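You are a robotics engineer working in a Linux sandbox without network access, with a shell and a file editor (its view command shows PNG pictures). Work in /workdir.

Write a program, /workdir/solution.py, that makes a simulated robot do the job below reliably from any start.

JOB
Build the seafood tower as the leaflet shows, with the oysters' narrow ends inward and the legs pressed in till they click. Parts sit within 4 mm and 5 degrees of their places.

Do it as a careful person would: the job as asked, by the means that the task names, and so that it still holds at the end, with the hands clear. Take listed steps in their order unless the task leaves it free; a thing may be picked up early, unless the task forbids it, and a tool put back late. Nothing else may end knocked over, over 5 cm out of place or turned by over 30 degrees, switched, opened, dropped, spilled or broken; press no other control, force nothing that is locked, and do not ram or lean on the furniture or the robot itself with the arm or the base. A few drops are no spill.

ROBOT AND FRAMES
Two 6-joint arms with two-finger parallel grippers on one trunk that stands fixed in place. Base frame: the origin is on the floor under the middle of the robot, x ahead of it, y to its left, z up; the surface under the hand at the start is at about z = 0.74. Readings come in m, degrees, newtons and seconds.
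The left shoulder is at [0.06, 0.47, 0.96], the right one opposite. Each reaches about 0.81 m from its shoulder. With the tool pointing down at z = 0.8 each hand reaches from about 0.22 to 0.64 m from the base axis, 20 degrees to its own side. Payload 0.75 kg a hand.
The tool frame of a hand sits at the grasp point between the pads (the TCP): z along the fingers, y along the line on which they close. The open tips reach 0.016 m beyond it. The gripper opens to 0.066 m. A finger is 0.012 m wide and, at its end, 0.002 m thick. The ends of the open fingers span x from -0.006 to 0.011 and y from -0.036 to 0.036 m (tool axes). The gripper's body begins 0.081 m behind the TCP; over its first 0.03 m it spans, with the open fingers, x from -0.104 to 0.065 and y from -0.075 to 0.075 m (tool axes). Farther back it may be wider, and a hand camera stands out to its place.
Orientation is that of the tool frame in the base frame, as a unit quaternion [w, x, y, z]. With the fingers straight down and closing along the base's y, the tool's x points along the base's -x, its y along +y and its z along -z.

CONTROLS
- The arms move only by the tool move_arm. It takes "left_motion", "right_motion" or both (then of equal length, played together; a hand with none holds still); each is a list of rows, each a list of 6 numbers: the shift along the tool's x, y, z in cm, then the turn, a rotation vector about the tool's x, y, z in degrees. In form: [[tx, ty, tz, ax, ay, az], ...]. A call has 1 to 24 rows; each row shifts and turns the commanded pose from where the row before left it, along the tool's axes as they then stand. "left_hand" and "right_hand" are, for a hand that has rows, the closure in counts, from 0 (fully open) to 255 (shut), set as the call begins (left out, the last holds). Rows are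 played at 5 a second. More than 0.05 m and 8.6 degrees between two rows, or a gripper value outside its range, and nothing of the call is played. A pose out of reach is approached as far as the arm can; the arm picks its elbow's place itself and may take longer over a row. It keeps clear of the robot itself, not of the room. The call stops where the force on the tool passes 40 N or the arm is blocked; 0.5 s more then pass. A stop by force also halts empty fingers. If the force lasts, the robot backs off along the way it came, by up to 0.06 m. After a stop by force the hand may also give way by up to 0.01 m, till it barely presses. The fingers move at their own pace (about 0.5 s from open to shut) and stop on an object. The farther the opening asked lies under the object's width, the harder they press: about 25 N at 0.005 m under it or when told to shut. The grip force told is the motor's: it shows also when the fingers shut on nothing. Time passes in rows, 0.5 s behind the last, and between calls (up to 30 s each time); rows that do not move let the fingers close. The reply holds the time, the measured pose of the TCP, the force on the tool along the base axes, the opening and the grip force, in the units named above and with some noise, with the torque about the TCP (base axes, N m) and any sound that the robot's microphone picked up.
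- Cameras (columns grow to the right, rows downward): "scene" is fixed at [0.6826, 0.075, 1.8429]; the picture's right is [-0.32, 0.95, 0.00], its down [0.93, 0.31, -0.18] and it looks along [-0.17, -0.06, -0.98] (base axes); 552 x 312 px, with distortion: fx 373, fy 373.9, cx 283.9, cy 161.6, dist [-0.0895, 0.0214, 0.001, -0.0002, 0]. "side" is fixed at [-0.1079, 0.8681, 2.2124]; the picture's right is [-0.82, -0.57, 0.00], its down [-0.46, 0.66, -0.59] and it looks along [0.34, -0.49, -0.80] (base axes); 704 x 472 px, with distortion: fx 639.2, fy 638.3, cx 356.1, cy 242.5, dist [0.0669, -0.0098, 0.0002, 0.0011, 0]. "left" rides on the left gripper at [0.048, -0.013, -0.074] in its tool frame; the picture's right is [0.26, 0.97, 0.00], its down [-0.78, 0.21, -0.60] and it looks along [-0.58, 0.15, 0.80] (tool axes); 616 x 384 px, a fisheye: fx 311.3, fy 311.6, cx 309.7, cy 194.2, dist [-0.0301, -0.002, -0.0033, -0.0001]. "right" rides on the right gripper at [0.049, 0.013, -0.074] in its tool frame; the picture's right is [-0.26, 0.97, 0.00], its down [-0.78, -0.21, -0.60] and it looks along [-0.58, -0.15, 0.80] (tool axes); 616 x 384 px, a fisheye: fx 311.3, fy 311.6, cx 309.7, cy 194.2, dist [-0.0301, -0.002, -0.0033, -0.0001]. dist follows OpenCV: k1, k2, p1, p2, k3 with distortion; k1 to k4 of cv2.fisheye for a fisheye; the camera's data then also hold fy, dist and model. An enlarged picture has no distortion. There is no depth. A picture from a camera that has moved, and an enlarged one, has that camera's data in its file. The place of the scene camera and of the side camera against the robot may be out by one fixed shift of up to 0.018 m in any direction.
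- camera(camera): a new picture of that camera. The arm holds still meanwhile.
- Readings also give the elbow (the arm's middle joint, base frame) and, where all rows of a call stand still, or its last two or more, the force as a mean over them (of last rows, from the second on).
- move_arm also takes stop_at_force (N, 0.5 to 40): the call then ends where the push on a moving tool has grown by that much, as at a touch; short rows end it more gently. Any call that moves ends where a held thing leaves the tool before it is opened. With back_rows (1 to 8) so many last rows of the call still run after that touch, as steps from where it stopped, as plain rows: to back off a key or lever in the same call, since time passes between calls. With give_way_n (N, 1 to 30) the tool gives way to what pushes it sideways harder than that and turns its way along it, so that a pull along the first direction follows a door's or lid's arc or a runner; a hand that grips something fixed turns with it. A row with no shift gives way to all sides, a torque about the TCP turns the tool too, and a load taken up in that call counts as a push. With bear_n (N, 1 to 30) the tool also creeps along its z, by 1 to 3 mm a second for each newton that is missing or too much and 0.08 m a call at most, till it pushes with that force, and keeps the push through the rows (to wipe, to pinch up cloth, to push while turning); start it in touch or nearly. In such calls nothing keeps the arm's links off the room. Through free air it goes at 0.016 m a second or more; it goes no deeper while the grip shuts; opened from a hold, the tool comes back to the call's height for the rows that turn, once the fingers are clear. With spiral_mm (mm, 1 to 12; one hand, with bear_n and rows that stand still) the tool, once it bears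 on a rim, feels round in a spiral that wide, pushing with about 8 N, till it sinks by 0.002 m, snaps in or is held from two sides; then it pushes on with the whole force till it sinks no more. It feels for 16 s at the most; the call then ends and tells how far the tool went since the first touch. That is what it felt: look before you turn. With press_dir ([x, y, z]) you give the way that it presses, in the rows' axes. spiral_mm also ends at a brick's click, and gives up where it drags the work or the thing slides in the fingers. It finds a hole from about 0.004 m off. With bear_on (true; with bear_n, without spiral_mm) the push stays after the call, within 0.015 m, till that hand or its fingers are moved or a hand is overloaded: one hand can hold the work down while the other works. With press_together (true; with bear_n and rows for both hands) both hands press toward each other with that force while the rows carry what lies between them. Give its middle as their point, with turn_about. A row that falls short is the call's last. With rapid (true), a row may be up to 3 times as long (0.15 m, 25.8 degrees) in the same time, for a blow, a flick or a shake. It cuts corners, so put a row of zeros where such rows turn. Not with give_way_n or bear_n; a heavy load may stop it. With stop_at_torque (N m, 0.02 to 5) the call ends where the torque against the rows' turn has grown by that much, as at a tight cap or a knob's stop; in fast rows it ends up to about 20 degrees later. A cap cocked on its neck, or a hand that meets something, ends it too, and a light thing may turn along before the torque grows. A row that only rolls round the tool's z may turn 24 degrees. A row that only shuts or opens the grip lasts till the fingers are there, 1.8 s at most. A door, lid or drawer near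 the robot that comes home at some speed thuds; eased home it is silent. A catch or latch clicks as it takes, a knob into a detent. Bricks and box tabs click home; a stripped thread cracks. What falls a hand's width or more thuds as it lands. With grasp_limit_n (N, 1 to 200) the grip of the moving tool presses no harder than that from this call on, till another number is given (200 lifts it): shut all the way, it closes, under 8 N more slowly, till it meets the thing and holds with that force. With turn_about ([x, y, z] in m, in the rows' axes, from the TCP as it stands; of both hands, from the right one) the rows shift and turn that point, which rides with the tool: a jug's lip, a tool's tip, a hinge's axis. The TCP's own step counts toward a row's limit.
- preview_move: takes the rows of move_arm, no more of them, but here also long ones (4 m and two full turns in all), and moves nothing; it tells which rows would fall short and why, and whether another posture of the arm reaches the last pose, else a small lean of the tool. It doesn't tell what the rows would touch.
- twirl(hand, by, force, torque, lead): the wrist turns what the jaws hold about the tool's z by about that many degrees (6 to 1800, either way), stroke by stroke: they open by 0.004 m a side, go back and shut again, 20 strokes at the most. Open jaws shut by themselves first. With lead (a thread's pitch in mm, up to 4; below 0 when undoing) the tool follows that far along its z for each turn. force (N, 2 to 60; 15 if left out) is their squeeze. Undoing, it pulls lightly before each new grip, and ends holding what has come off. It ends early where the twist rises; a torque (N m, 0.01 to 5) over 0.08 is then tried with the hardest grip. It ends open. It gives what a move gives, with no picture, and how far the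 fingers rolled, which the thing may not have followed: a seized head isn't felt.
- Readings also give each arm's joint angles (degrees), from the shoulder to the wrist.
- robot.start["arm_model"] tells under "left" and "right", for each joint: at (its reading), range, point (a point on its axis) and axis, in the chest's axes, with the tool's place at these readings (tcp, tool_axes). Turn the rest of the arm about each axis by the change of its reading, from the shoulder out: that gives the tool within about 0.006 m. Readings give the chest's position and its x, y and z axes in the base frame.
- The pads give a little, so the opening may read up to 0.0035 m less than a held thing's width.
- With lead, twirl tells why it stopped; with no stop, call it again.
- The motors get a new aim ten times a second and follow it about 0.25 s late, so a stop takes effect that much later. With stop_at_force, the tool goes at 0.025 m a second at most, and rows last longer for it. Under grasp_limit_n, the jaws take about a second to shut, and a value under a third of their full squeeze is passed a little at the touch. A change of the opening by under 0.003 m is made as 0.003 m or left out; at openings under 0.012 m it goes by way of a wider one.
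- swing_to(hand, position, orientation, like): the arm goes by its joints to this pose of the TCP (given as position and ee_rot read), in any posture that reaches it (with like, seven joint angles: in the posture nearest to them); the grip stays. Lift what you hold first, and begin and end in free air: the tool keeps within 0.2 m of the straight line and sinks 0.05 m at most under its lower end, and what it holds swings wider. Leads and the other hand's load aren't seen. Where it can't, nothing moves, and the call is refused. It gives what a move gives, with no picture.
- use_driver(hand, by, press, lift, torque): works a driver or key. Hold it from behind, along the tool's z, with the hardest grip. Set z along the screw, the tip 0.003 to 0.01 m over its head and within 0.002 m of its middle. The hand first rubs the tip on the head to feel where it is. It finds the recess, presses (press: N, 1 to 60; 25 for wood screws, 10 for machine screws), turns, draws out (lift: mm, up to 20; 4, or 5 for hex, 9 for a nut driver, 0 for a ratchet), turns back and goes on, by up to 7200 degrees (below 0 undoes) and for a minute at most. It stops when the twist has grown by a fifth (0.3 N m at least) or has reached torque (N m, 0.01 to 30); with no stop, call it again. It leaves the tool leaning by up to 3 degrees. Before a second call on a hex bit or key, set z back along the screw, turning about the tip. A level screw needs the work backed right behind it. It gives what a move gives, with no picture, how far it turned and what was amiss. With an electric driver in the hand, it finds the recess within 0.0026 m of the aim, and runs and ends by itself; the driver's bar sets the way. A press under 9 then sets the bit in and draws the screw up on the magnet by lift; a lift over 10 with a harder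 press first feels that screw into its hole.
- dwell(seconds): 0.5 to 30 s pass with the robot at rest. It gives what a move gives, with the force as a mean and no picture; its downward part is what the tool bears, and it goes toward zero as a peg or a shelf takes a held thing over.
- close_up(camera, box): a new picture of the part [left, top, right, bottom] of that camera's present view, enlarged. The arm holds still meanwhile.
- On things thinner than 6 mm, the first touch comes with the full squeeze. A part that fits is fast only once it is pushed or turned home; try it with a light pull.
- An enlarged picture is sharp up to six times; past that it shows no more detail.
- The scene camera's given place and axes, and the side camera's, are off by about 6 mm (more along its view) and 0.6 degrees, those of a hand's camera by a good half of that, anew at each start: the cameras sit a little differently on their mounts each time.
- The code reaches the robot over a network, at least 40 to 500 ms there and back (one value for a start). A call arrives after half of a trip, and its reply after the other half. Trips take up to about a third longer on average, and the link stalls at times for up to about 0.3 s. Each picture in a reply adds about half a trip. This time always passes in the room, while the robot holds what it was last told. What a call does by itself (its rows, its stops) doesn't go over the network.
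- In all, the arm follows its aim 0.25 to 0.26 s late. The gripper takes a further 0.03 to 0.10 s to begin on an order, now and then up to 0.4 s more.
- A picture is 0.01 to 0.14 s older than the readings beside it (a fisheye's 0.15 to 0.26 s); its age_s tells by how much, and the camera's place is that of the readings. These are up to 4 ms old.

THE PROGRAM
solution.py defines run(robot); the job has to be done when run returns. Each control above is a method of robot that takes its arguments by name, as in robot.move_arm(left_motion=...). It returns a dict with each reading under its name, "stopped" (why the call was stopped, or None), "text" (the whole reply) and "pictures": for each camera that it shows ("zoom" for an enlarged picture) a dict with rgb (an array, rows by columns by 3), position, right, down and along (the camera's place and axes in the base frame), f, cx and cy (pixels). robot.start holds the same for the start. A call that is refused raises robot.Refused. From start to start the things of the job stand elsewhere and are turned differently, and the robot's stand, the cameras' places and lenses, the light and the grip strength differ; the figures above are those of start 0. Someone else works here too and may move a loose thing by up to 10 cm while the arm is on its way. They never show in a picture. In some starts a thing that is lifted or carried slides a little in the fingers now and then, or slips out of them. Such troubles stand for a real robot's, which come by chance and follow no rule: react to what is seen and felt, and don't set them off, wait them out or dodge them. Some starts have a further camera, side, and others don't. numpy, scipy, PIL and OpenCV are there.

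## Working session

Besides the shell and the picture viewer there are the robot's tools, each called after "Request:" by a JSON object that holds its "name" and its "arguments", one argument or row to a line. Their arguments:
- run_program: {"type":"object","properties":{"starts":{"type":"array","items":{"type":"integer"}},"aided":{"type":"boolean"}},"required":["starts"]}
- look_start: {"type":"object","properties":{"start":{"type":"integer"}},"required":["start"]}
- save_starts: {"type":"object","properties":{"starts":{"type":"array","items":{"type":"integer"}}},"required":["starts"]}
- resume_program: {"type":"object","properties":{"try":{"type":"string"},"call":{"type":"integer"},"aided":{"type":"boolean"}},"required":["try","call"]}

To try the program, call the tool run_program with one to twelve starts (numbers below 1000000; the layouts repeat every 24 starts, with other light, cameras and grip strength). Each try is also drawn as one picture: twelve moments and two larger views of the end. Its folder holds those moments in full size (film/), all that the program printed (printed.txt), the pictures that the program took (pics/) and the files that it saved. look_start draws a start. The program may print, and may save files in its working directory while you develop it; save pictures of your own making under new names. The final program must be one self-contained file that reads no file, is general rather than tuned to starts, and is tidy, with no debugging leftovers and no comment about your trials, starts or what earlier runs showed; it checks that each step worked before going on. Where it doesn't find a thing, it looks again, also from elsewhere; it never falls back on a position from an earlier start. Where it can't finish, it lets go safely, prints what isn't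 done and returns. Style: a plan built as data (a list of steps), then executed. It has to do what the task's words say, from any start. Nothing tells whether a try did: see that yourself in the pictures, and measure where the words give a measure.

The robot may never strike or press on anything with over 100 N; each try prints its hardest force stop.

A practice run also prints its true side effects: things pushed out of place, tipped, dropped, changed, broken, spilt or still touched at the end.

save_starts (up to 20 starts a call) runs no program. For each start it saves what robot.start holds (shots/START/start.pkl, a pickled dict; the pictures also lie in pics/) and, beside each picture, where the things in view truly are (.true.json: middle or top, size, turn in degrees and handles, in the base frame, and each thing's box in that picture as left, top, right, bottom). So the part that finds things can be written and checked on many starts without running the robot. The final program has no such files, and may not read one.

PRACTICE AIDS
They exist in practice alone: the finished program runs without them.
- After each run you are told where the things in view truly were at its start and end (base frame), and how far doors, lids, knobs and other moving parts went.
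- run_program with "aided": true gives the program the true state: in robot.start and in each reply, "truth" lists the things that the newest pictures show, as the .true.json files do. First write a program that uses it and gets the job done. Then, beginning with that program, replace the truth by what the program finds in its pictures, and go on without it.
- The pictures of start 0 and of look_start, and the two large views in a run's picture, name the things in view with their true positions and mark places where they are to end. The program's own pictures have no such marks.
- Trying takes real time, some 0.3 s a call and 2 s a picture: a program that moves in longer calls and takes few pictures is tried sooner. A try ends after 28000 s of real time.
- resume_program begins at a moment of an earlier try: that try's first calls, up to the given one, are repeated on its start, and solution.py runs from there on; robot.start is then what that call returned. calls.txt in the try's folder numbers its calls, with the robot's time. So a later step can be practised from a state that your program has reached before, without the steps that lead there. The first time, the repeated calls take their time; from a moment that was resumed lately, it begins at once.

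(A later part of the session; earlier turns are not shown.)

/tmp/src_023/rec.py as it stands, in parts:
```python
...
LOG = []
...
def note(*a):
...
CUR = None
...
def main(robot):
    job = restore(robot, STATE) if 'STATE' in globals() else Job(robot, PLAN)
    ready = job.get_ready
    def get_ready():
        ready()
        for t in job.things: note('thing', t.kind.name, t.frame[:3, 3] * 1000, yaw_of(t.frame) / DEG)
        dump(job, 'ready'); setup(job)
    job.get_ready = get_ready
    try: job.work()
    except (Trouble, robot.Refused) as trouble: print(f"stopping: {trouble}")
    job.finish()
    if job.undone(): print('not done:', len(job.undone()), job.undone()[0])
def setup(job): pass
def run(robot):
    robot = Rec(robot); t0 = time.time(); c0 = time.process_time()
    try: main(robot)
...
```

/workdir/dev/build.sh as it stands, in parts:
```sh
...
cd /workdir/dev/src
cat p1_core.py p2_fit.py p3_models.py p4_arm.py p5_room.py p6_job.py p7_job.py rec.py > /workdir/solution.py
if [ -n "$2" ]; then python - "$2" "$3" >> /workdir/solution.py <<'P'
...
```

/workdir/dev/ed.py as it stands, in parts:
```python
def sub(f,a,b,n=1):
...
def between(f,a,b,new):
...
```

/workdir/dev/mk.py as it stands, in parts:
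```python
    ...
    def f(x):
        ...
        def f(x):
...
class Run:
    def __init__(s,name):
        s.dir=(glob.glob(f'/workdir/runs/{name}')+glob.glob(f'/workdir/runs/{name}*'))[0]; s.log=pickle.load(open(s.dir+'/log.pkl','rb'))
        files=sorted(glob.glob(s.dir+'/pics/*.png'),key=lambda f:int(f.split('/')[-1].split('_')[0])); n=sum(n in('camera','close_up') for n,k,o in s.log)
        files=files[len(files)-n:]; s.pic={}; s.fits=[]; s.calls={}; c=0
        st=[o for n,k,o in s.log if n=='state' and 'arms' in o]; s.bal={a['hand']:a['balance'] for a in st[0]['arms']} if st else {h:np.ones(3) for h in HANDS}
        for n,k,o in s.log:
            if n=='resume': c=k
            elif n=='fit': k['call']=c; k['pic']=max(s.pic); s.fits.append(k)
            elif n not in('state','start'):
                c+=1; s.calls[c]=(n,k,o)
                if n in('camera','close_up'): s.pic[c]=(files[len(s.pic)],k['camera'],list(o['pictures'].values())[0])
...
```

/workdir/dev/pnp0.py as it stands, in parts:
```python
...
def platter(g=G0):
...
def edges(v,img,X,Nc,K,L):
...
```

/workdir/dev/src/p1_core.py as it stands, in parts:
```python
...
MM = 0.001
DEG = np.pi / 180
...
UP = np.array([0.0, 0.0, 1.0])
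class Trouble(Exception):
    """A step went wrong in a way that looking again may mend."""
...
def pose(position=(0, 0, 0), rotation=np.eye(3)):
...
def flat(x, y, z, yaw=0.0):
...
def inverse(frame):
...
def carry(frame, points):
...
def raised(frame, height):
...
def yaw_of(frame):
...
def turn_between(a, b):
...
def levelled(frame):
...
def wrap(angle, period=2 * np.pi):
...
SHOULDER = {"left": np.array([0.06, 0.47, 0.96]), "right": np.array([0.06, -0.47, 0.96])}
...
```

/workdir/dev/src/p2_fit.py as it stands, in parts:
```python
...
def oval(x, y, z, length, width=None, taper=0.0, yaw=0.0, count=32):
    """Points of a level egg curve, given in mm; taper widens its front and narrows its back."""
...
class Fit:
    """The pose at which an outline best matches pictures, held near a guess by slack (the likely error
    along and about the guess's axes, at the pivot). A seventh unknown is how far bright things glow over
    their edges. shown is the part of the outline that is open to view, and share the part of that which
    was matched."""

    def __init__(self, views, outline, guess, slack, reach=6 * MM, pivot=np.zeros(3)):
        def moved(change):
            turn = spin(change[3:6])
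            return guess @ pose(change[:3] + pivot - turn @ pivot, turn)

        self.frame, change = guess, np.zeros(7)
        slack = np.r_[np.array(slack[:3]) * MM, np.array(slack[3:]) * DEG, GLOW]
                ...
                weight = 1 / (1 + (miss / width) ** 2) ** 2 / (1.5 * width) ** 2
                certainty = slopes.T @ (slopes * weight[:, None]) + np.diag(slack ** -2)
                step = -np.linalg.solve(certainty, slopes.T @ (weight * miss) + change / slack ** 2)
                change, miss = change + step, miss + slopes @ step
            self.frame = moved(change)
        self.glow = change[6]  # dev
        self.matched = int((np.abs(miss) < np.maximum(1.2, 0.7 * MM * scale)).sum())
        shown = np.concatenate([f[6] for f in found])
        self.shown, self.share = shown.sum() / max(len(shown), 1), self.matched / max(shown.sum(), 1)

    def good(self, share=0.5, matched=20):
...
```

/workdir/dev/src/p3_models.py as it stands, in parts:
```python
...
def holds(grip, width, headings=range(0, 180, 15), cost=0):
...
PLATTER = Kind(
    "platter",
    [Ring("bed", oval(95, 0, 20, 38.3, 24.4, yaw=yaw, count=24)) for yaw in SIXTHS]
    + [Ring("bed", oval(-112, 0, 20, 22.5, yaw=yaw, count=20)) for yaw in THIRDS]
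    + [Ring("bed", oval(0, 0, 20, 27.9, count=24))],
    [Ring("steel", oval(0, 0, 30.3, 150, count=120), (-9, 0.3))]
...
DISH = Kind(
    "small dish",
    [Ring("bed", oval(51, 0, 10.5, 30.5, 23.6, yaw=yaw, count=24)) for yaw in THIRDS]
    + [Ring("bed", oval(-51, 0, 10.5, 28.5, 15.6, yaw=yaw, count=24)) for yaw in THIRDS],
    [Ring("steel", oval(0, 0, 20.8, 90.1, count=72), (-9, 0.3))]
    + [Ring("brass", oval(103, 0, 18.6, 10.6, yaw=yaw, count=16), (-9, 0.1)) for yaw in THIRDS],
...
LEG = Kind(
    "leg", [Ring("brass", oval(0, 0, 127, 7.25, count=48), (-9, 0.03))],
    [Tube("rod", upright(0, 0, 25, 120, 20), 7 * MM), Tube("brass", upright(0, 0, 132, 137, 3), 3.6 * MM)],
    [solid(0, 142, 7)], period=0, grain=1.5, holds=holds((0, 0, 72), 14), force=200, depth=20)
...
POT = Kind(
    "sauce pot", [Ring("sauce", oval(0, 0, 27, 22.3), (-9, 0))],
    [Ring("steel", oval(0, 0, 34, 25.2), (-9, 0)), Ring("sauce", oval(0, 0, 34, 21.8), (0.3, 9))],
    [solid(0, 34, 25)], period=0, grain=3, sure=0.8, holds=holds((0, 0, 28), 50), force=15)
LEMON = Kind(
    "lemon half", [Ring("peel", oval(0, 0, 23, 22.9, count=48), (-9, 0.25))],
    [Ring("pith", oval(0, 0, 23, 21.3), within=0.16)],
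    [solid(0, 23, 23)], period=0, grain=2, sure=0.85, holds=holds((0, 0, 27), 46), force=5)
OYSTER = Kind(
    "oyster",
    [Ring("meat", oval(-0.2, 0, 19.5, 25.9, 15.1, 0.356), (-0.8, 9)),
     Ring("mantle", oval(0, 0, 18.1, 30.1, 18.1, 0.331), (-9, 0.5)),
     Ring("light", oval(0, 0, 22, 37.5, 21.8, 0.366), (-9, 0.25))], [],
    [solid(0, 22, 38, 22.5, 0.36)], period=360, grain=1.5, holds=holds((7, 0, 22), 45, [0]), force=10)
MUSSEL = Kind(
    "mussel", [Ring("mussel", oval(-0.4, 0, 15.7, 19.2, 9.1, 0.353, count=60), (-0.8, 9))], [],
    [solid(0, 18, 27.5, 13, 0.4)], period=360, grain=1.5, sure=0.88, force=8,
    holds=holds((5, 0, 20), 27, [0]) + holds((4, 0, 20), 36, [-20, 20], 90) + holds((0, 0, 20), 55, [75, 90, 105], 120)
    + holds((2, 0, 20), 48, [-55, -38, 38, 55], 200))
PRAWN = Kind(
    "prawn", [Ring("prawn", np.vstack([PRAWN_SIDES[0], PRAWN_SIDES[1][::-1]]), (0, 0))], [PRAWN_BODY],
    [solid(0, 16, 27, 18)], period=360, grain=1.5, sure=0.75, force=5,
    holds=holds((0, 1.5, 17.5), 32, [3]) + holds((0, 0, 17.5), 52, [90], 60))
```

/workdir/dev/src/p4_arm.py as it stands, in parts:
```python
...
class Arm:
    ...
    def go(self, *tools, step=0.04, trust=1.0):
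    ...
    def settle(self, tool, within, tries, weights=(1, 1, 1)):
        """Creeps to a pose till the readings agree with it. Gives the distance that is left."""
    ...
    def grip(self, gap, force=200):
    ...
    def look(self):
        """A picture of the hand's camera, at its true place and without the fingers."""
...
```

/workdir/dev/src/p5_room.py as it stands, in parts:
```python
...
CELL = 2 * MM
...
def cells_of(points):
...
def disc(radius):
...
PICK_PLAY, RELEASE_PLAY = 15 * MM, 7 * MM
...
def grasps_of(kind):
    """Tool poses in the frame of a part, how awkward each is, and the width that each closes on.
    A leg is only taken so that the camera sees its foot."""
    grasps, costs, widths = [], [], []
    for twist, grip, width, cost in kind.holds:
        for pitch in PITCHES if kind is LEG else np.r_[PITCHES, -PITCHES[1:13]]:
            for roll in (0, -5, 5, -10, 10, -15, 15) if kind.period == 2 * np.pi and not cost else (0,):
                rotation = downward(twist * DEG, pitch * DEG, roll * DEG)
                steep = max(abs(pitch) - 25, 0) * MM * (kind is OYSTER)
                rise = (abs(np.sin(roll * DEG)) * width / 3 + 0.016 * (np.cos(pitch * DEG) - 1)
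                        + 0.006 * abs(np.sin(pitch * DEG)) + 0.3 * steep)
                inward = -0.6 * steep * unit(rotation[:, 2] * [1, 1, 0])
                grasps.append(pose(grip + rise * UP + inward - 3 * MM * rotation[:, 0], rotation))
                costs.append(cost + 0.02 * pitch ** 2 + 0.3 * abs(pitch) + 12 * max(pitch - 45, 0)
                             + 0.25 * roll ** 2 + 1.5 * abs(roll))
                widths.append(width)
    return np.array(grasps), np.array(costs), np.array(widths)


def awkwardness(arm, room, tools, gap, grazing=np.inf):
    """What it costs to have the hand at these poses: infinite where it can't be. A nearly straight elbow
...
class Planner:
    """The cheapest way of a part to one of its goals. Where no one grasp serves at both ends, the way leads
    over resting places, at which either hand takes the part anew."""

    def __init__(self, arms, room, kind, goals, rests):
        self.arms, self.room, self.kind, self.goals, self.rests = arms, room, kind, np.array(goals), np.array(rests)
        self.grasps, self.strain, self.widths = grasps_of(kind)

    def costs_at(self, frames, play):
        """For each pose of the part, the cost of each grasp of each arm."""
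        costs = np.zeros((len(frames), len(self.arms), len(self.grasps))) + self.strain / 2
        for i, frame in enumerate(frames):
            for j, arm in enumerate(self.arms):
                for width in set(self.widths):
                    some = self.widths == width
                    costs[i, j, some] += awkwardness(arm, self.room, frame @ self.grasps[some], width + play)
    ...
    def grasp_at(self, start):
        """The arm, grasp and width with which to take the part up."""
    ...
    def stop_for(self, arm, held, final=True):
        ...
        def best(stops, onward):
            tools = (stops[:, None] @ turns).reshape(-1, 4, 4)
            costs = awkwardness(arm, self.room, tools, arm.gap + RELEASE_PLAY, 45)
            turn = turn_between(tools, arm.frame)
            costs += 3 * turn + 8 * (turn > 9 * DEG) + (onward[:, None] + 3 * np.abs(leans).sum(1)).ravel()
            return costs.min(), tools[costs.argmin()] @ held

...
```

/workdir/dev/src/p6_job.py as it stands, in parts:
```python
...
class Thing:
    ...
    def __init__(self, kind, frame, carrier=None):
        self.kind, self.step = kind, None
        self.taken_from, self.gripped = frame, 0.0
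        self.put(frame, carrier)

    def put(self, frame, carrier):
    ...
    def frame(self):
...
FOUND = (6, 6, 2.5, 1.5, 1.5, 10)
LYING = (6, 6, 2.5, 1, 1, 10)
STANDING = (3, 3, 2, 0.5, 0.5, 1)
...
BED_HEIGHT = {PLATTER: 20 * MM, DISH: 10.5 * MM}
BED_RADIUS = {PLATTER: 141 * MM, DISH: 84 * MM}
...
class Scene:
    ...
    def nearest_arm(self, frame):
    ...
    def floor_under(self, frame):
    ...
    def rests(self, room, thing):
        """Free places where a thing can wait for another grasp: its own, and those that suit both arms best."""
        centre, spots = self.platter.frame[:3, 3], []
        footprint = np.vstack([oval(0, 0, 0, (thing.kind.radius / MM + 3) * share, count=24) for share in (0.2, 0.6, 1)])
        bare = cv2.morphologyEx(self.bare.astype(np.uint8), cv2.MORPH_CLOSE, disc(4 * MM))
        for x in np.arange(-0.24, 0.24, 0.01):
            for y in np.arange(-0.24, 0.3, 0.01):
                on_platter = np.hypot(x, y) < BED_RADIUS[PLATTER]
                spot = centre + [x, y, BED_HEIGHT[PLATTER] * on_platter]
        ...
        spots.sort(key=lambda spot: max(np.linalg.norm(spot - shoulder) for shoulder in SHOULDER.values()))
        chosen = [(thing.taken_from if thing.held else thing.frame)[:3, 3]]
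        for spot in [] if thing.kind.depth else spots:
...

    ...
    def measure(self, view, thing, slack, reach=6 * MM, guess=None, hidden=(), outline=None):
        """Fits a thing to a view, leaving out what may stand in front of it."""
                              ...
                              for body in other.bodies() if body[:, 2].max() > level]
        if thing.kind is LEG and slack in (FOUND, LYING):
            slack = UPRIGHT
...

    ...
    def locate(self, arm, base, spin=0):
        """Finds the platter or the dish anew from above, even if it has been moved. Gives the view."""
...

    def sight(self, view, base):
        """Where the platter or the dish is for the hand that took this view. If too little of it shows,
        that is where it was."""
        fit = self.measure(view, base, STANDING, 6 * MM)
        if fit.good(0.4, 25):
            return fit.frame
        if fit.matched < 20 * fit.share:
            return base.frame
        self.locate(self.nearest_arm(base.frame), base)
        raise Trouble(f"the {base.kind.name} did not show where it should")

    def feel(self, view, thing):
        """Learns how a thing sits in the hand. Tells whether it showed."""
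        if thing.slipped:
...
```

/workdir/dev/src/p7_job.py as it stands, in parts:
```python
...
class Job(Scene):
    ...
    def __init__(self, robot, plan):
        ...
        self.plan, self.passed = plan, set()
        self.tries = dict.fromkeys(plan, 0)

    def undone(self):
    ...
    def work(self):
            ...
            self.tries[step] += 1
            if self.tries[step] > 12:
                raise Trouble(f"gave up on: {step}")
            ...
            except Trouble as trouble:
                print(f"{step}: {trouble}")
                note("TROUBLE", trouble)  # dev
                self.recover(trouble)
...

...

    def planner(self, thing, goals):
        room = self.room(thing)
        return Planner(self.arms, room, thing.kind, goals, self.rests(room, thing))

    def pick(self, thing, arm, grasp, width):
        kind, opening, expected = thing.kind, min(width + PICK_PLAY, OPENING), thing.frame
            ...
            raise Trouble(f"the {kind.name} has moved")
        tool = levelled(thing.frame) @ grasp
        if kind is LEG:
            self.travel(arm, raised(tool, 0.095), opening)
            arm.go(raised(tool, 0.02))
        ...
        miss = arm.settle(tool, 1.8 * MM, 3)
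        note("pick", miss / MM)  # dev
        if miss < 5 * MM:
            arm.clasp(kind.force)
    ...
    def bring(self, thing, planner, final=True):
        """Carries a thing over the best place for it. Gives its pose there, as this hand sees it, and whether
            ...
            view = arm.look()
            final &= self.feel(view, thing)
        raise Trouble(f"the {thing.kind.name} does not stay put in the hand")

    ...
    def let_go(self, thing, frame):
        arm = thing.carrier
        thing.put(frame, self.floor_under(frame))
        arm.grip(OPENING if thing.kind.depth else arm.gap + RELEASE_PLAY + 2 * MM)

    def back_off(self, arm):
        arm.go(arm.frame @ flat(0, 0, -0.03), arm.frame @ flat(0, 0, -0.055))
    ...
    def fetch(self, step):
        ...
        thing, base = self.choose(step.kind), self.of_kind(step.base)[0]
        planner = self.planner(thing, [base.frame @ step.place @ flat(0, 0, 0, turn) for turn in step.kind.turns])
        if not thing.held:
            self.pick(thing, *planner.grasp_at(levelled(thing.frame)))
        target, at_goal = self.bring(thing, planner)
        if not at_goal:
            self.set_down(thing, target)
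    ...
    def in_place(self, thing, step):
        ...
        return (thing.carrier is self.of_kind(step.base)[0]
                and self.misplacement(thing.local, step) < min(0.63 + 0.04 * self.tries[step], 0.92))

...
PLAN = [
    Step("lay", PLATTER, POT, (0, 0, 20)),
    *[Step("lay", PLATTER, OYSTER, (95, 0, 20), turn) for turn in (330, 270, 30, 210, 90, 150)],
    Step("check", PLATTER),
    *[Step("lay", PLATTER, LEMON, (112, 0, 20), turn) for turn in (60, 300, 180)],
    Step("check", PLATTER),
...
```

```bash
cd /workdir/dev; export OMP_NUM_THREADS=1; cat > slips.py <<'E'
"""python slips.py RUN... : the calls round each slip"""
from mk import *
for r in sys.argv[1:]:
    R=Run(r); notes=open(R.dir+'/notes.txt').read().split('\n')
    for c,(n,k,o) in R.calls.items():
        if o.get('stopped') and 'left the tool' in o['stopped']:
            h='left' if 'left_motion' in k else 'right'
            g=max(i for i in R.calls if i<c and R.calls[i][1].get(h+'_hand')==255); og=R.calls[g][2]; prev=R.calls[max(i for i in R.calls if i<c and R.calls[i][0]=='move_arm')][2]
            what=[l for l in notes if ' plan ' in l and int(l.split()[0])<c][-1].split()[2]
            print(r,c,what,'calls since grip',c-g,'dt %.1f'%(o['t']-og['t']),o['stopped'][11:17],'of',len(k[h+'_motion']),'from',((np.array(prev[h+'_position'])-og[h+'_position'])*1000).round(),'to',((np.array(o[h+'_position'])-og[h+'_position'])*1000).round(),'gap %.0f>%.0f'%(prev[h+'_finger_gap']*1000,o[h+'_finger_gap']*1000),o.get('heard',''))
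E
python slips.py 022_start9 023_start0 024_start26; grep -h -i "side\|drop\|tipp" /workdir/runs/024_start26/*.txt | head -5; ls /workdir/runs/024_start26
```

```text
022_start9 331 mussel calls since grip 1 dt 1.4 row 4  of 6 from [0. 0. 0.] to [-1. -0. 22.] gap 30>26 
023_start0 547 prawn calls since grip 2 dt 2.7 row 3  of 6 from [ 0. -0.  0.] to [ 0. -0. 12.] gap 28>12 
023_start0 584 prawn calls since grip 2 dt 3.7 row 4  of 6 from [0. 0. 0.] to [ 3. -1. 28.] gap 29>1 
023_start0 600 prawn calls since grip 2 dt 2.8 row 5  of 6 from [ 0. -0.  0.] to [ 1. -1. 29.] gap 31>17 
024_start26 186 oyster calls since grip 2 dt 2.6 row 7  of 9 from [ 0. -0.  0.] to [-0.  1. 29.] gap 44>36 
024_start26 201 oyster calls since grip 2 dt 2.4 row 7  of 9 from [0. 0. 0.] to [ 1.  0. 29.] gap 44>37 
024_start26 288 oyster calls since grip 2 dt 2.2 row 4  of 9 from [0. 0. 0.] to [-1. -1. 23.] gap 50>44 
024_start26 535 small calls since grip 4 dt 5.0 row 5  of 18 from [-4. -1. 21.] to [ -1.  -1. 155.] gap 21>0 
024_start26 866 mussel calls since grip 4 dt 5.4 row 7  of 14 from [ 1. -1. 29.] to [ -1.  -2. 203.] gap 26>12 
calls.txt
film
film.png
log.pkl
notes.txt
pics
printed.txt
solution.py
```

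```bash
cd /workdir/dev; export OMP_NUM_THREADS=1; cp -r src /tmp/src_024; cat > e.py <<'E'
from ed import *
# Fit: count of open points
sub('p2_fit.py','''over their edges. shown is''','''over their edges. shown is''',1) if False else None
sub('p2_fit.py','''        self.shown, self.share = shown.sum() / max(len(shown), 1), self.matched / max(shown.sum(), 1)
''','''        self.open = int(shown.sum())
        self.shown, self.share = self.open / max(len(shown), 1), self.matched / max(self.open, 1)
''')
sub('p2_fit.py','''their edges. shown is the part of the outline that is open to view, and share the part of that which
    was matched."""''','''their edges. Of the outline's points so many are open to view and so many matched; shown and share give
    the same as parts, of the outline and of what is open."""''')
# own knob
sub('p6_job.py','''        if thing.kind is LEG and slack in (FOUND, LYING):''','''        hidden += [carry(guess, DISH.solids[1])] * (thing.kind is DISH)
        if thing.kind is LEG and slack in (FOUND, LYING):''')
between('p6_job.py','    def sight(self','    def feel(self','''    def sight(self, view, base):
        """Where the platter or the dish is for the hand that took this view. If too little of it shows,
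        or it has just been located, that is where it was."""
        fit = self.measure(view, base, STANDING, 6 * MM)
        if fit.good(0.33, 15):
            return fit.frame
        if fit.open < 40 or base.located:
            return base.frame
        self.locate(self.nearest_arm(base.frame), base)
        base.located = True
        raise Trouble(f"the {base.kind.name} did not show where it should")

''')
sub('p6_job.py','''        self.taken_from, self.gripped = frame, 0.0
''','''        self.taken_from, self.gripped, self.located = frame, 0.0, False
''')
# rests
between('p6_job.py','        centre, spots = self.platter.frame[:3, 3], []','        chosen = [','''        centre, rated = self.platter.frame[:3, 3], []
        footprint = np.vstack([oval(0, 0, 0, (thing.kind.radius / MM + 3) * share, count=24) for share in (0.2, 0.6, 1)])
        bare = cv2.morphologyEx(self.bare.astype(np.uint8), cv2.MORPH_CLOSE, disc(4 * MM))
        spare = cv2.distanceTransform(bare, cv2.DIST_L2, 5) * CELL
        for x in np.arange(-0.24, 0.24, 0.008):
            for y in np.arange(-0.24, 0.3, 0.008):
                on_platter = np.hypot(x, y) < BED_RADIUS[PLATTER]
                spot = centre + [x, y, BED_HEIGHT[PLATTER] * on_platter]
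                columns, rows = cells_of(footprint + spot).T
                margin = 1 if on_platter else spare[tuple(cells_of(spot)[::-1])] - thing.kind.radius
                if room.tight[rows, columns].max() < spot[2] + MM and margin > 9 * MM:
                    reach = max(np.linalg.norm(spot - shoulder) for shoulder in SHOULDER.values())
                    rated.append((reach + 6 * max(18 * MM - margin, 0), *spot))
        spots = np.reshape(sorted(rated), (-1, 4))[:, 1:]
''')
# stop_for
sub('p5_room.py','''            costs = awkwardness(arm, self.room, tools, arm.gap + RELEASE_PLAY, 45)''','''            costs = awkwardness(arm, self.room, pose(2 * MM * UP) @ tools, arm.gap + RELEASE_PLAY, 45)''')
# failures
sub('p5_room.py','''over resting places, at which either hand takes the part anew."""

    def __init__(self, arms, room, kind, goals, rests):
        self.arms, self.room, self.kind, self.goals, self.rests = arms, room, kind, np.array(goals), np.array(rests)
        self.grasps, self.strain, self.widths = grasps_of(kind)
''','''over resting places, at which either hand takes the part anew. Grasps like those that failed cost more."""

    def __init__(self, arms, room, kind, goals, rests, failed=()):
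        self.arms, self.room, self.kind, self.goals, self.rests = arms, room, kind, np.array(goals), np.array(rests)
        self.grasps, strain, self.widths = grasps_of(kind)
        self.strain = np.tile(strain, (len(arms), 1))
        for arm, grasp in failed:
            self.strain[arms.index(arm)] += 30 * (turn_between(self.grasps, grasp) < 9 * DEG)
''')
sub('p5_room.py','''            for roll in (0, -5, 5, -10, 10, -15, 15) if''','''            for roll in (0, -5, 5, -10, 10) if''')
sub('p5_room.py','''+ 0.25 * roll ** 2 + 1.5 * abs(roll))''','''+ 0.45 * roll ** 2 + 1.5 * abs(roll))''')
sub('p7_job.py','''        self.tries = dict.fromkeys(plan, 0)
''','''        self.tries, self.failed = dict.fromkeys(plan, 0), {step: [] for step in plan}
        self.grasps = {}
''')
sub('p7_job.py','''self.tries[step] > 12''','''self.tries[step] > 20''')
sub('p7_job.py','''    def planner(self, thing, goals):
        room = self.room(thing)
        return Planner(self.arms, room, thing.kind, goals, self.rests(room, thing))
''','''    def planner(self, thing, goals, failed=()):
        room = self.room(thing)
        return Planner(self.arms, room, thing.kind, goals, self.rests(room, thing), failed)
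''')
sub('p7_job.py','''        self.grasps = {}
''','')
sub('p7_job.py','''        planner = self.planner(thing, [base.frame @ step.place @ flat(0, 0, 0, turn) for turn in step.kind.turns])
        if not thing.held:
            self.pick(thing, *planner.grasp_at(levelled(thing.frame)))
        target, at_goal = self.bring(thing, planner)
''','''        goals = [base.frame @ step.place @ flat(0, 0, 0, turn) for turn in step.kind.turns]
        planner = self.planner(thing, goals, self.taken[step])
        if not thing.held:
            arm, grasp, width = planner.grasp_at(levelled(thing.frame))
            self.pick(thing, arm, grasp, width, self.taken[step])
        target, at_goal = self.bring(thing, planner)
''')
sub('p7_job.py','self.tries, self.failed = dict','self.tries, self.taken = dict')
sub('p7_job.py','def pick(self, thing, arm, grasp, width):','def pick(self, thing, arm, grasp, width, taken):')
sub('p7_job.py','''        tool = levelled(thing.frame) @ grasp
        if kind is LEG:''','''        tool = levelled(thing.frame) @ grasp
        taken.append((arm, grasp))
        if kind is LEG:''')
sub('p5_room.py','Grasps like those that failed cost more.','Grasps like those tried before cost more.')
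sub('p5_room.py','rests, failed=()):','rests, tried=()):')
sub('p5_room.py','for arm, grasp in failed:','for arm, grasp in tried:')
sub('p7_job.py','goals, failed=()):','goals, tried=()):')
sub('p7_job.py','self.rests(room, thing), failed)','self.rests(room, thing), tried)')
sub('p7_job.py','''        note("pick", miss / MM)  # dev
''','''        if miss > 3.5 * MM and opening > width + 8 * MM:
            arm.grip(width + 4 * MM)
            miss = arm.settle(tool, 1.8 * MM, 2)
        note("pick", miss / MM)  # dev
''')
sub('p7_job.py','''            final &= self.feel(view, thing)
''','''            if not self.feel(view, thing):
                arm.go(raised(arm.frame, 0.04))
                view = arm.look()
                final &= self.feel(view, thing)
''')
sub('p7_job.py','''        thing.put(frame, self.floor_under(frame))
''','''        thing.put(frame, self.floor_under(frame))
        for other in self.things:
            other.located = False
''')
sub('p7_job.py','min(0.63 + 0.04 * self.tries[step], 0.92)','min(0.63 + 0.035 * self.tries[step], 0.92)')
sub('p3_models.py','holds=holds((5, 0, 20), 27, [0]) + holds((4, 0, 20), 36, [-20, 20], 90) + holds((0, 0, 20), 55, [75, 90, 105], 120)\n    + holds((2, 0, 20), 48,','holds=holds((5, 0, 19), 27, [0]) + holds((4, 0, 19), 36, [-20, 20], 90) + holds((0, 0, 20), 55, [75, 90, 105], 120)\n    + holds((2, 0, 20), 48,')
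E
python e.py; cat t_plan.py
```

```text
from mk import *
from truths import things
import time,sys
class R: pass
KN={'oyster':OYSTER,'lemon half':LEMON,'sauce pot':POT,'prawn':PRAWN,'mussel':MUSSEL,'small ice dish':DISH}
def setup(s):
    r=R(); r.start=pickle.load(open(f'/workdir/shots/{s}/start.pkl','rb')); job=Job(r,PLAN); job.surveyed=True
    T=things(s); p=[t for t in T if 'platter' in t['name']][0]
    job.platter=Thing(PLATTER,flat(*p['centre'][:2],TABLE,wrap((p['yaw']+90)*DEG,120*DEG))); job.things=[job.platter]
    for t in T:
        if t['name'] in KN:
            k=KN[t['name']]; F=flat(*t['centre'][:2],t['foot_top_z'][0],t['yaw']*DEG)
            if k is DISH:
                F=F@flat(0,0,0,90*DEG)@flat(-.0105,0,0)
                for dx in (-.075,0,.075): job.things.append(Thing(LEG,F@flat(0.006+dx,-.143,0)))
            job.things.append(Thing(k,F))
    cx,cy=p['centre'][:2]; a=cells_of(np.array([[cx-.175,cy-.185],[cx+.23,cy+.185]])); job.bare[a[0,1]:a[1,1],a[0,0]:a[1,0]]=True
    return job
if __name__=='__main__':
  for s in map(int,sys.argv[1:]):
    job=setup(s); c=job.platter.frame[:2,3]; line=f'{s} dL {np.linalg.norm(c-[.06,.47]):.2f} dR {np.linalg.norm(c-[.06,-.47]):.2f}'; t0=time.time(); last=None
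    for step in PLAN:
        if not step.kind: continue
        free=[t for t in job.of_kind(step.kind) if t.step is None]
        if not free: job.things.append(Thing(step.kind,flat(c[0]+.05,c[1]+.3,.744)))
        th=job.choose(step.kind); base=job.of_kind(step.base)[0]; line+=' |'+step.kind.name[:2] if step.kind is not last else ' ,'; last=step.kind
        goals=[base.frame@step.place@flat(0,0,0,t) for t in th.kind.turns]
        for hop in range(5):
            pl=job.planner(th,goals)
            try:
                arm,g,w=pl.grasp_at(th.frame); arm.reading=th.frame@g; arm.gap=w; th.taken_from=th.frame; th.put(th.frame,arm)
                tg,ok=pl.stop_for(arm,th.local)
            except Trouble: line+=' XXX'; th.put(goals[0],base); th.step=step; break
            cost=awkwardness(arm,pl.room,(tg@g)[None],w+RELEASE_PLAY)[0]
            line+=' '+'*'*bool(w>.034 and th.kind in(MUSSEL,PRAWN)); pit=np.degrees(np.arcsin(g[2,0])); rol=np.degrees(np.arcsin(g[2,1]))
            line+=f'{arm.hand[0]}{abs(pit):.0f}'+(f'/{abs(rol):.0f}' if abs(rol)>1 else '')+(f'!{cost:.0f}' if cost>=35 else '')
            th.put(levelled(tg),job.floor_under(tg))
            if ok: th.step=step; break
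        if th.kind is LEG:
            grasps,strain,_=grasps_of(LEG); T=np.array([pose(carry(th.frame,LEG_SHOULDER)-g[:3,:3]@[(3-7*g[2,0])*MM,0,.016],g[:3,:3]) for g in grasps])
            cs=np.array([awkwardness(a,job.room(th),T,.033)+strain/2+20*(a is not arm) for a in job.arms]); h,i=divmod(cs.argmin(),len(T))
            line+=f'(P{job.arms[h].hand[0]}{abs(np.degrees(np.arcsin(T[i,2,0]))):.0f}:{cs.min():.0f})'
    print(line,round(time.time()-t0),flush=True)
```

```bash
cd /workdir/dev; export OMP_NUM_THREADS=1; (python t_plan.py $(seq 0 11) > /tmp/a.txt 2>&1 &  python t_plan.py $(seq 12 23) > /tmp/b.txt 2>&1; wait); cat /tmp/a.txt /tmp/b.txt | sed 's/|sa.*|sm/|sm/' | cut -c1-200; grep -c XXX /tmp/a.txt /tmp/b.txt
```

```text
0 dL 0.70 dR 0.63 |sm r20 |pr l15 r35 , l5 r20 , l0 l25 |mu l5 r30/5 , *l42 l10 r32 , l5 r20 13
1 dL 0.70 dR 0.46 |sm r0 |pr l0 r5 , l0 r0 , l25 |mu *l35 r25 , l0 r5 , l0 r5 11
2 dL 0.63 dR 0.56 |sm r5 |pr l10 r15 , l5 , l10 r15 |mu l10/5 , l45/5 , l25 9
3 dL 0.61 dR 0.52 |sm r0 |pr l42!inf , l37 , l0 |mu l30 , l15/10!inf , l15 8
4 dL 0.65 dR 0.56 |sm r0 |pr l0 r10 , l10 r0/5 , l10 |mu l37/5 r10 , l15/10 , l25 10
5 dL 0.64 dR 0.56 |sm r0 |pr l5 r15 , l10 r15 , l10 |mu l40 , l32 , l25 8
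6 dL 0.65 dR 0.55 |sm r0 |pr l10 r10 , l10 r0 , l10 |mu l38 , l30/5 , l25 8
7 dL 0.64 dR 0.57 |sm r5 |pr l10 r10 , l5 , l5 r15 |mu l20 , l35 , l20/5 8
8 dL 0.62 dR 0.53 |sm r0 |pr l37 , l42 , l5 |mu l15/5 r5 , l20 , l15 7
9 dL 0.62 dR 0.54 |sm r0 |pr l42 , l42 , l5 |mu l30 , l20 , l15 7
10 dL 0.61 dR 0.53 |sm r0 |pr l35 , l35 , l0 |mu l30 , l10 , l10 5
11 dL 0.73 dR 0.50 |sm r0 |pr l0 r5 , l0 r5 , l0 r5 |mu l20 r0 , *l50 r0 , l0 r10 11
12 dL 0.66 dR 0.60 |sm r15 |pr l10 r30 , l25 r25 , l15 |mu l42 , *l38 , l20 10
13 dL 0.70 dR 0.54 |sm r0 |pr l0 r10 , l0 r0 , l0 r0 |mu *l45 r0 , l32 r5 , l5 r5 12
14 dL 0.63 dR 0.53 |sm r0 |pr l5 r5 , l42!inf , l5 |mu l37/5 , l20 , l20 8
15 dL 0.64 dR 0.54 |sm r0 |pr l0 r10 , l0 r0 , l10 |mu l35 , l20/5 , l20 9
16 dL 0.64 dR 0.54 |sm r0 |pr l0 r5 , l5 r0 , l10 |mu l38 , l0/5 r10 , l25 10
17 dL 0.68 dR 0.62 |sm r20 |pr l20 , l15 r32 , l10 r25 |mu *l32 l15 r32 , l32 , l48!41 11
18 dL 0.72 dR 0.48 |sm r0 |pr l0 r0 , l0 r0 , l25 |mu l20 r0 , l20 r0 , l0 r5 9
19 dL 0.62 dR 0.54 |sm r0 |pr l40!38 , l42 , l5 |mu l15 r10 , l39/10 l5/10 , l15 10
20 dL 0.73 dR 0.50 |sm r0 |pr l0 r0 , l0 r0 , l0 r0 |mu l32 r0 , l0 r0 , l0 r0 10
21 dL 0.68 dR 0.60 |sm r15 |pr l10 r30 , l5 r32 , l15 |mu l48!37 , *l30 l15 r25 , l5 r20 12
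22 dL 0.74 dR 0.60 |sm r15 |pr l10 r25 , l5 r15 , l5 l35 |mu l25 r10/5 , l10 r25 , l5 r10 11
23 dL 0.69 dR 0.61 |sm r15 |pr l0 l20 , l10 r32 , l5 r20/5 r0 |mu *l48 l5/5 r25/5 , l10 r25 , l20 r15/10 14
/tmp/a.txt:0
/tmp/b.txt:0
```

```bash
cd /workdir/dev; export OMP_NUM_THREADS=1; cat >> src/rec.py <<'E'
def evaluate(T):
    """worst misplacement per kind from a truth list"""
    T = T['things'] if isinstance(T, dict) else T
    fr = lambda t, d=0: flat(*t['centre'][:2], t['foot_top_z'][0], (t['yaw'] + d) * DEG)
    P = [fr(t, 90) for t in T if 'platter' in t['name']][0]; D = [fr(t, 90) @ flat(-.0105, 0, 0) for t in T if 'small ice' in t['name']]
    out = []
    for name, kind in (('sauce pot', POT), ('oyster', OYSTER), ('lemon half', LEMON), ('small ice dish', DISH), ('prawn', PRAWN), ('mussel', MUSSEL)):
        es = []
        for t in T:
            if t['name'] == name:
                F = D[0] if kind is DISH else fr(t); best = None
                for s in PLAN:
                    if s.kind is kind:
                        e = inverse((P if s.base is PLATTER else D[0]) @ s.place) @ F
                        r = (np.linalg.norm(e[:2, 3]) / MM, wrap(yaw_of(e), kind.period) / DEG if kind.period else 0, e[2, 3] / MM, t['tilt'])
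                        best = r if best is None or r < best else best
                es.append(best)
        if es: es = np.array(es); out.append(f'{name[:2]}{len(es)} {es[:, 0].max():.1f}mm {np.abs(es[:, 1]).max():.0f}deg z{np.abs(es[:, 2]).max():.0f} t{es[:, 3].max():.0f}')
    return ' | '.join(out)
E
python - <<'E'
from ed import *
sub('rec.py',"""    if job.undone(): print('not done:', len(job.undone()), job.undone()[0])
""","""    if job.undone(): print('not done:', len(job.undone()), job.undone()[0])
    o = robot.dwell(seconds=1); o = robot.r.camera(camera='scene')
    if 'truth' in o: LOG.append(('state', 'truth', {'truth': o['truth']})); note('EVAL', evaluate(o['truth']))
""")
sub('p7_job.py','''                print(f"{step}: {trouble}")
''','''                print(f"{step}: {trouble}") if CUR is None else 0
''') if False else None
E
python - <<'E'
import re
s=open('/workdir/dev/mk.py').read()
s=s.replace("files=files[len(files)-n:]","files=[f for f in files if not f.endswith('_scene.png') or f==files[0]]; files=files[len(files)-n:]")
open('/workdir/dev/mk.py','w').write(s)
E
ls /workdir/runs/024_start35/pics | head -8; ./build.sh x_all
```

```text
000_left.json
000_left.png
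000_right.json
000_right.png
000_scene.json
000_scene.png
000_side.json
000_side.png
```

Request:
{"name": "run_program", "arguments": {
  "starts": [51,52,53,54,55,56,58,60,62,63,64,65],
  "aided": true
}}

```text
start 51: the program ran to its end; ended at 1664 s after 822 calls; force stops 0; side effects: none; picture: runs/025_start51/film.png
truly, at the start (base frame, m): large ice platter middle [0.38, -0.054, 0.76], turned -86.0 degrees; oyster middle [0.284, 0.354, 0.755], turned 5.0 degrees; oyster middle [0.284, 0.271, 0.755], turned -7.0 degrees; oyster middle [0.284, 0.188, 0.755], turned 3.0 degrees; oyster middle [0.376, 0.354, 0.755], turned -4.0 degrees; oyster middle [0.376, 0.271, 0.755], turned 8.0 degrees; oyster middle [0.376, 0.188, 0.755], turned -3.0 degrees; lemon half middle [0.285, -0.272, 0.755], turned -90.0 degrees; lemon half middle [0.285, -0.338, 0.755], turned -90.0 degrees; lemon half middle [0.285, -0.404, 0.755], turned -90.0 degrees; sauce pot middle [0.285, -0.47, 0.761], turned -90.0 degrees; small ice dish middle [0.455, -0.34, 0.777], turned -90.0 degrees; prawn middle [0.456, 0.357, 0.752], turned 6.0 degrees; mussel middle [0.639, 0.202, 0.749], turned -18.0 degrees; prawn middle [0.456, 0.273, 0.752], turned -5.0 degrees; mussel middle [0.522, 0.272, 0.753], turned 4.0 degrees
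truly, at the end (base frame, m): large ice platter middle [0.38, -0.054, 0.76], turned -86.0 degrees; oyster middle [0.294, -0.014, 0.771], turned 155.0 degrees; oyster middle [0.301, -0.108, 0.771], turned -147.0 degrees; oyster middle [0.387, -0.148, 0.771], turned -86.0 degrees; oyster middle [0.375, 0.039, 0.771], turned 94.0 degrees; oyster middle [0.46, 0.0, 0.771], turned 35.0 degrees; oyster middle [0.467, -0.095, 0.771], turned -24.0 degrees; lemon half middle [0.43, 0.049, 0.772], turned 50.0 degrees; lemon half middle [0.442, -0.147, 0.771], turned -86.0 degrees; lemon half middle [0.268, -0.063, 0.771], turned -10.0 degrees; sauce pot middle [0.379, -0.053, 0.777], turned -86.0 degrees; small ice dish middle [0.391, -0.054, 0.904], turned -86.0 degrees; prawn middle [0.348, -0.011, 0.892], turned 125.0 degrees; mussel middle [0.331, -0.058, 0.892], turned -176.0 degrees; prawn middle [0.361, -0.103, 0.892], turned -116.0 degrees; mussel middle [0.401, -0.009, 0.892], turned 65.0 degrees
lay mussel at 180 degrees on the small dish: the left arm would meet the robot's body
check the parts on the small dish: the small dish is not to be found
check the parts on the small dish: the small dish is not to be found
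check the parts on the small dish: the small dish is not to be found
check the parts on the small dish: the small dish is not to be found
check the parts on the small dish: the small dish is not to be found
check the parts on the small dish: the small dish is not to be found
check the parts on the small dish: the small dish is not to be found
check the parts on the small dish: the small dish is not to be found
check the parts on the small dish: the small dish is not to be found
check the parts on the small dish: the small dish is not to be found
check the parts on the small dish: the small dish is not to be found
check the parts on the small dish: the small dish is not to be found
check the parts on the small dish: the small dish is not to be found
check the parts on the small dish: the small dish is not to be found
check the parts on the small dish: the small dish is not to be found
check the parts on the small dish: the small dish is not to be found
check the parts on the small dish: the small dish is not to be found
check the parts on the small dish: the small dish is not to be found
check the parts on the small dish: the small dish is not to be found
check the parts on the small dish: the small dish is not to be found
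stopping: gave up on: check the parts on the small dish
not done: 1 check the parts on the small dish

start 52: the program ran to its end; ended at 4453 s after 1769 calls; force stops 0; side effects: none; picture: runs/025_start52/film.png
truly, at the start (base frame, m): large ice platter middle [0.434, -0.056, 0.76], turned -90.0 degrees; oyster middle [0.325, 0.36, 0.755], turned 4.0 degrees; oyster middle [0.323, 0.277, 0.755], turned -8.0 degrees; oyster middle [0.321, 0.194, 0.755], turned 2.0 degrees; oyster middle [0.417, 0.358, 0.755], turned -5.0 degrees; oyster middle [0.415, 0.275, 0.755], turned 7.0 degrees; oyster middle [0.413, 0.192, 0.755], turned -4.0 degrees; lemon half middle [0.335, -0.272, 0.755], turned -90.0 degrees; lemon half middle [0.335, -0.338, 0.755], turned -90.0 degrees; lemon half middle [0.324, -0.403, 0.755], turned 1.0 degrees; sauce pot middle [0.335, -0.47, 0.761], turned -90.0 degrees; small ice dish middle [0.505, -0.34, 0.777], turned -90.0 degrees; prawn middle [0.497, 0.358, 0.752], turned 5.0 degrees; mussel middle [0.563, 0.354, 0.753], turned -7.0 degrees; prawn middle [0.495, 0.275, 0.752], turned -6.0 degrees; mussel middle [0.689, 0.188, 0.749], turned -177.0 degrees
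truly, at the end (base frame, m): large ice platter middle [0.435, -0.055, 0.76], turned -91.0 degrees; oyster middle [0.355, -0.004, 0.771], turned 149.0 degrees; oyster middle [0.352, -0.101, 0.771], turned -151.0 degrees; oyster middle [0.434, -0.149, 0.771], turned -93.0 degrees; oyster middle [0.439, 0.038, 0.771], turned 90.0 degrees; oyster middle [0.52, -0.009, 0.771], turned 30.0 degrees; oyster middle [0.518, -0.103, 0.771], turned -33.0 degrees; lemon half middle [0.493, 0.042, 0.771], turned -137.0 degrees; lemon half middle [0.488, -0.153, 0.771], turned -91.0 degrees; lemon half middle [0.324, -0.051, 0.771], turned 0.0 degrees; sauce pot middle [0.436, -0.053, 0.777], turned -91.0 degrees; small ice dish middle [0.429, -0.065, 0.904], turned 149.0 degrees; prawn middle [0.488, -0.056, 0.892], turned -2.0 degrees; mussel middle [0.46, -0.099, 0.892], turned -63.0 degrees; prawn middle [0.408, -0.009, 0.892], turned 119.0 degrees; mussel middle [0.383, -0.056, 0.892], turned 167.0 degrees
lay oyster at 150 degrees on the platter: the right arm stopped in row 5 (right hand): the held thing left the tool; the commanded pose is now the measured one
lay oyster at 150 degrees on the platter: the right arm stopped in row 5 (right hand): the held thing left the tool; the commanded pose is now the measured one
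mount small dish at 0 degrees on the platter: the dish did not come down over the pins
lay prawn at 240 degrees on the small dish: the fingers did not get round the prawn
lay prawn at 240 degrees on the small dish: the fingers did not get round the prawn
lay prawn at 240 degrees on the small dish: the fingers did not get round the prawn
lay mussel at 300 degrees on the small dish: the right arm stopped in row 5 (right hand): the held thing left the tool; the commanded pose is now the measured one
lay mussel at 300 degrees on the small dish: no mussel is to be found
lay mussel at 300 degrees on the small dish: no mussel is to be found
lay mussel at 300 degrees on the small dish: no mussel is to be found
lay mussel at 300 degrees on the small dish: no mussel is to be found
lay mussel at 300 degrees on the small dish: no mussel is to be found
lay mussel at 300 degrees on the small dish: no mussel is to be found
lay mussel at 300 degrees on the small dish: no mussel is to be found
lay mussel at 300 degrees on the small dish: no mussel is to be found
lay mussel at 300 degrees on the small dish: no mussel is to be found
lay mussel at 300 degrees on the small dish: no mussel is to be found
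lay mussel at 300 degrees on the small dish: no mussel is to be found
lay mussel at 300 degrees on the small dish: no mussel is to be found
lay mussel at 300 degrees on the small dish: no mussel is to be found
lay mussel at 300 degrees on the small dish: no mussel is to be found
stopping: gave up on: lay mussel at 300 degrees on the small dish
not done: 2 lay mussel at 300 degrees on the small dish

start 53: the program ran to its end; ended at 3997 s after 1710 calls; force stops 1, the hardest at 45 N; side effects: none; picture: runs/025_start53/film.png
truly, at the start (base frame, m): large ice platter middle [0.428, -0.054, 0.76], turned -86.0 degrees; oyster middle [0.327, 0.359, 0.755], turned 157.0 degrees; oyster middle [0.339, 0.261, 0.755], turned -8.0 degrees; oyster middle [0.338, 0.178, 0.755], turned 2.0 degrees; oyster middle [0.432, 0.343, 0.755], turned -5.0 degrees; oyster middle [0.431, 0.26, 0.755], turned 7.0 degrees; oyster middle [0.43, 0.177, 0.755], turned -4.0 degrees; lemon half middle [0.33, -0.275, 0.755], turned -92.0 degrees; lemon half middle [0.328, -0.341, 0.755], turned -92.0 degrees; lemon half middle [0.326, -0.407, 0.755], turned -92.0 degrees; sauce pot middle [0.323, -0.473, 0.761], turned -92.0 degrees; small ice dish middle [0.497, -0.349, 0.777], turned -92.0 degrees; prawn middle [0.511, 0.344, 0.752], turned 5.0 degrees; mussel middle [0.703, 0.262, 0.749], turned -55.0 degrees; prawn middle [0.511, 0.261, 0.752], turned -6.0 degrees; mussel middle [0.728, 0.35, 0.749], turned 168.0 degrees
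truly, at the end (base frame, m): large ice platter middle [0.427, -0.055, 0.76], turned -86.0 degrees; oyster middle [0.345, -0.014, 0.771], turned 151.0 degrees; oyster middle [0.35, -0.107, 0.771], turned -146.0 degrees; oyster middle [0.433, -0.152, 0.771], turned -85.0 degrees; oyster middle [0.419, 0.041, 0.771], turned 94.0 degrees; oyster middle [0.505, -0.003, 0.771], turned 33.0 degrees; oyster middle [0.511, -0.096, 0.771], turned -26.0 degrees; lemon half middle [0.475, 0.046, 0.771], turned 78.0 degrees; lemon half middle [0.492, -0.147, 0.771], turned -87.0 degrees; lemon half middle [0.315, -0.062, 0.771], turned -178.0 degrees; sauce pot middle [0.428, -0.055, 0.777], turned -87.0 degrees; small ice dish middle [0.497, -0.349, 0.777], turned -92.0 degrees; prawn middle [0.527, 0.312, 0.752], turned 7.0 degrees; mussel middle [0.703, 0.262, 0.749], turned -55.0 degrees; prawn middle [0.528, 0.229, 0.752], turned -5.0 degrees; mussel middle [0.728, 0.35, 0.749], turned 168.0 degrees
lay oyster at 270 degrees on the platter: the oyster has moved
lay oyster at 270 degrees on the platter: the right arm stopped in row 4 (right hand): the held thing left the tool; the commanded pose is now the measured one
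lay oyster at 150 degrees on the platter: the fingers did not get round the oyster
lay oyster at 150 degrees on the platter: the fingers did not get round the oyster
lay oyster at 150 degrees on the platter: the fingers did not get round the oyster
lay oyster at 150 degrees on the platter: the left arm stopped in row 1 (left hand): the force on the tool passed its limit at 45 N (the readings are from after the stop); the commanded pose is now the measured one
lay oyster at 150 degrees on the platter: the fingers did not get round the oyster
lay oyster at 150 degrees on the platter: the fingers did not get round the oyster
lay oyster at 150 degrees on the platter: the oyster was not where it had been
lay oyster at 150 degrees on the platter: the left arm stopped in row 6 (left hand): the held thing left the tool; the commanded pose is now the measured one
plug leg at 240 degrees on the platter: the leg does not stand in its socket
plug leg at 240 degrees on the platter: no leg is to be found
plug leg at 240 degrees on the platter: no leg is to be found
plug leg at 240 degrees on the platter: no leg is to be found
plug leg at 240 degrees on the platter: no leg is to be found
plug leg at 240 degrees on the platter: no leg is to be found
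plug leg at 240 degrees on the platter: no leg is to be found
plug leg at 240 degrees on the platter: no leg is to be found
plug leg at 240 degrees on the platter: no leg is to be found
plug leg at 240 degrees on the platter: no leg is to be found
plug leg at 240 degrees on the platter: no leg is to be found
plug leg at 240 degrees on the platter: no leg is to be found
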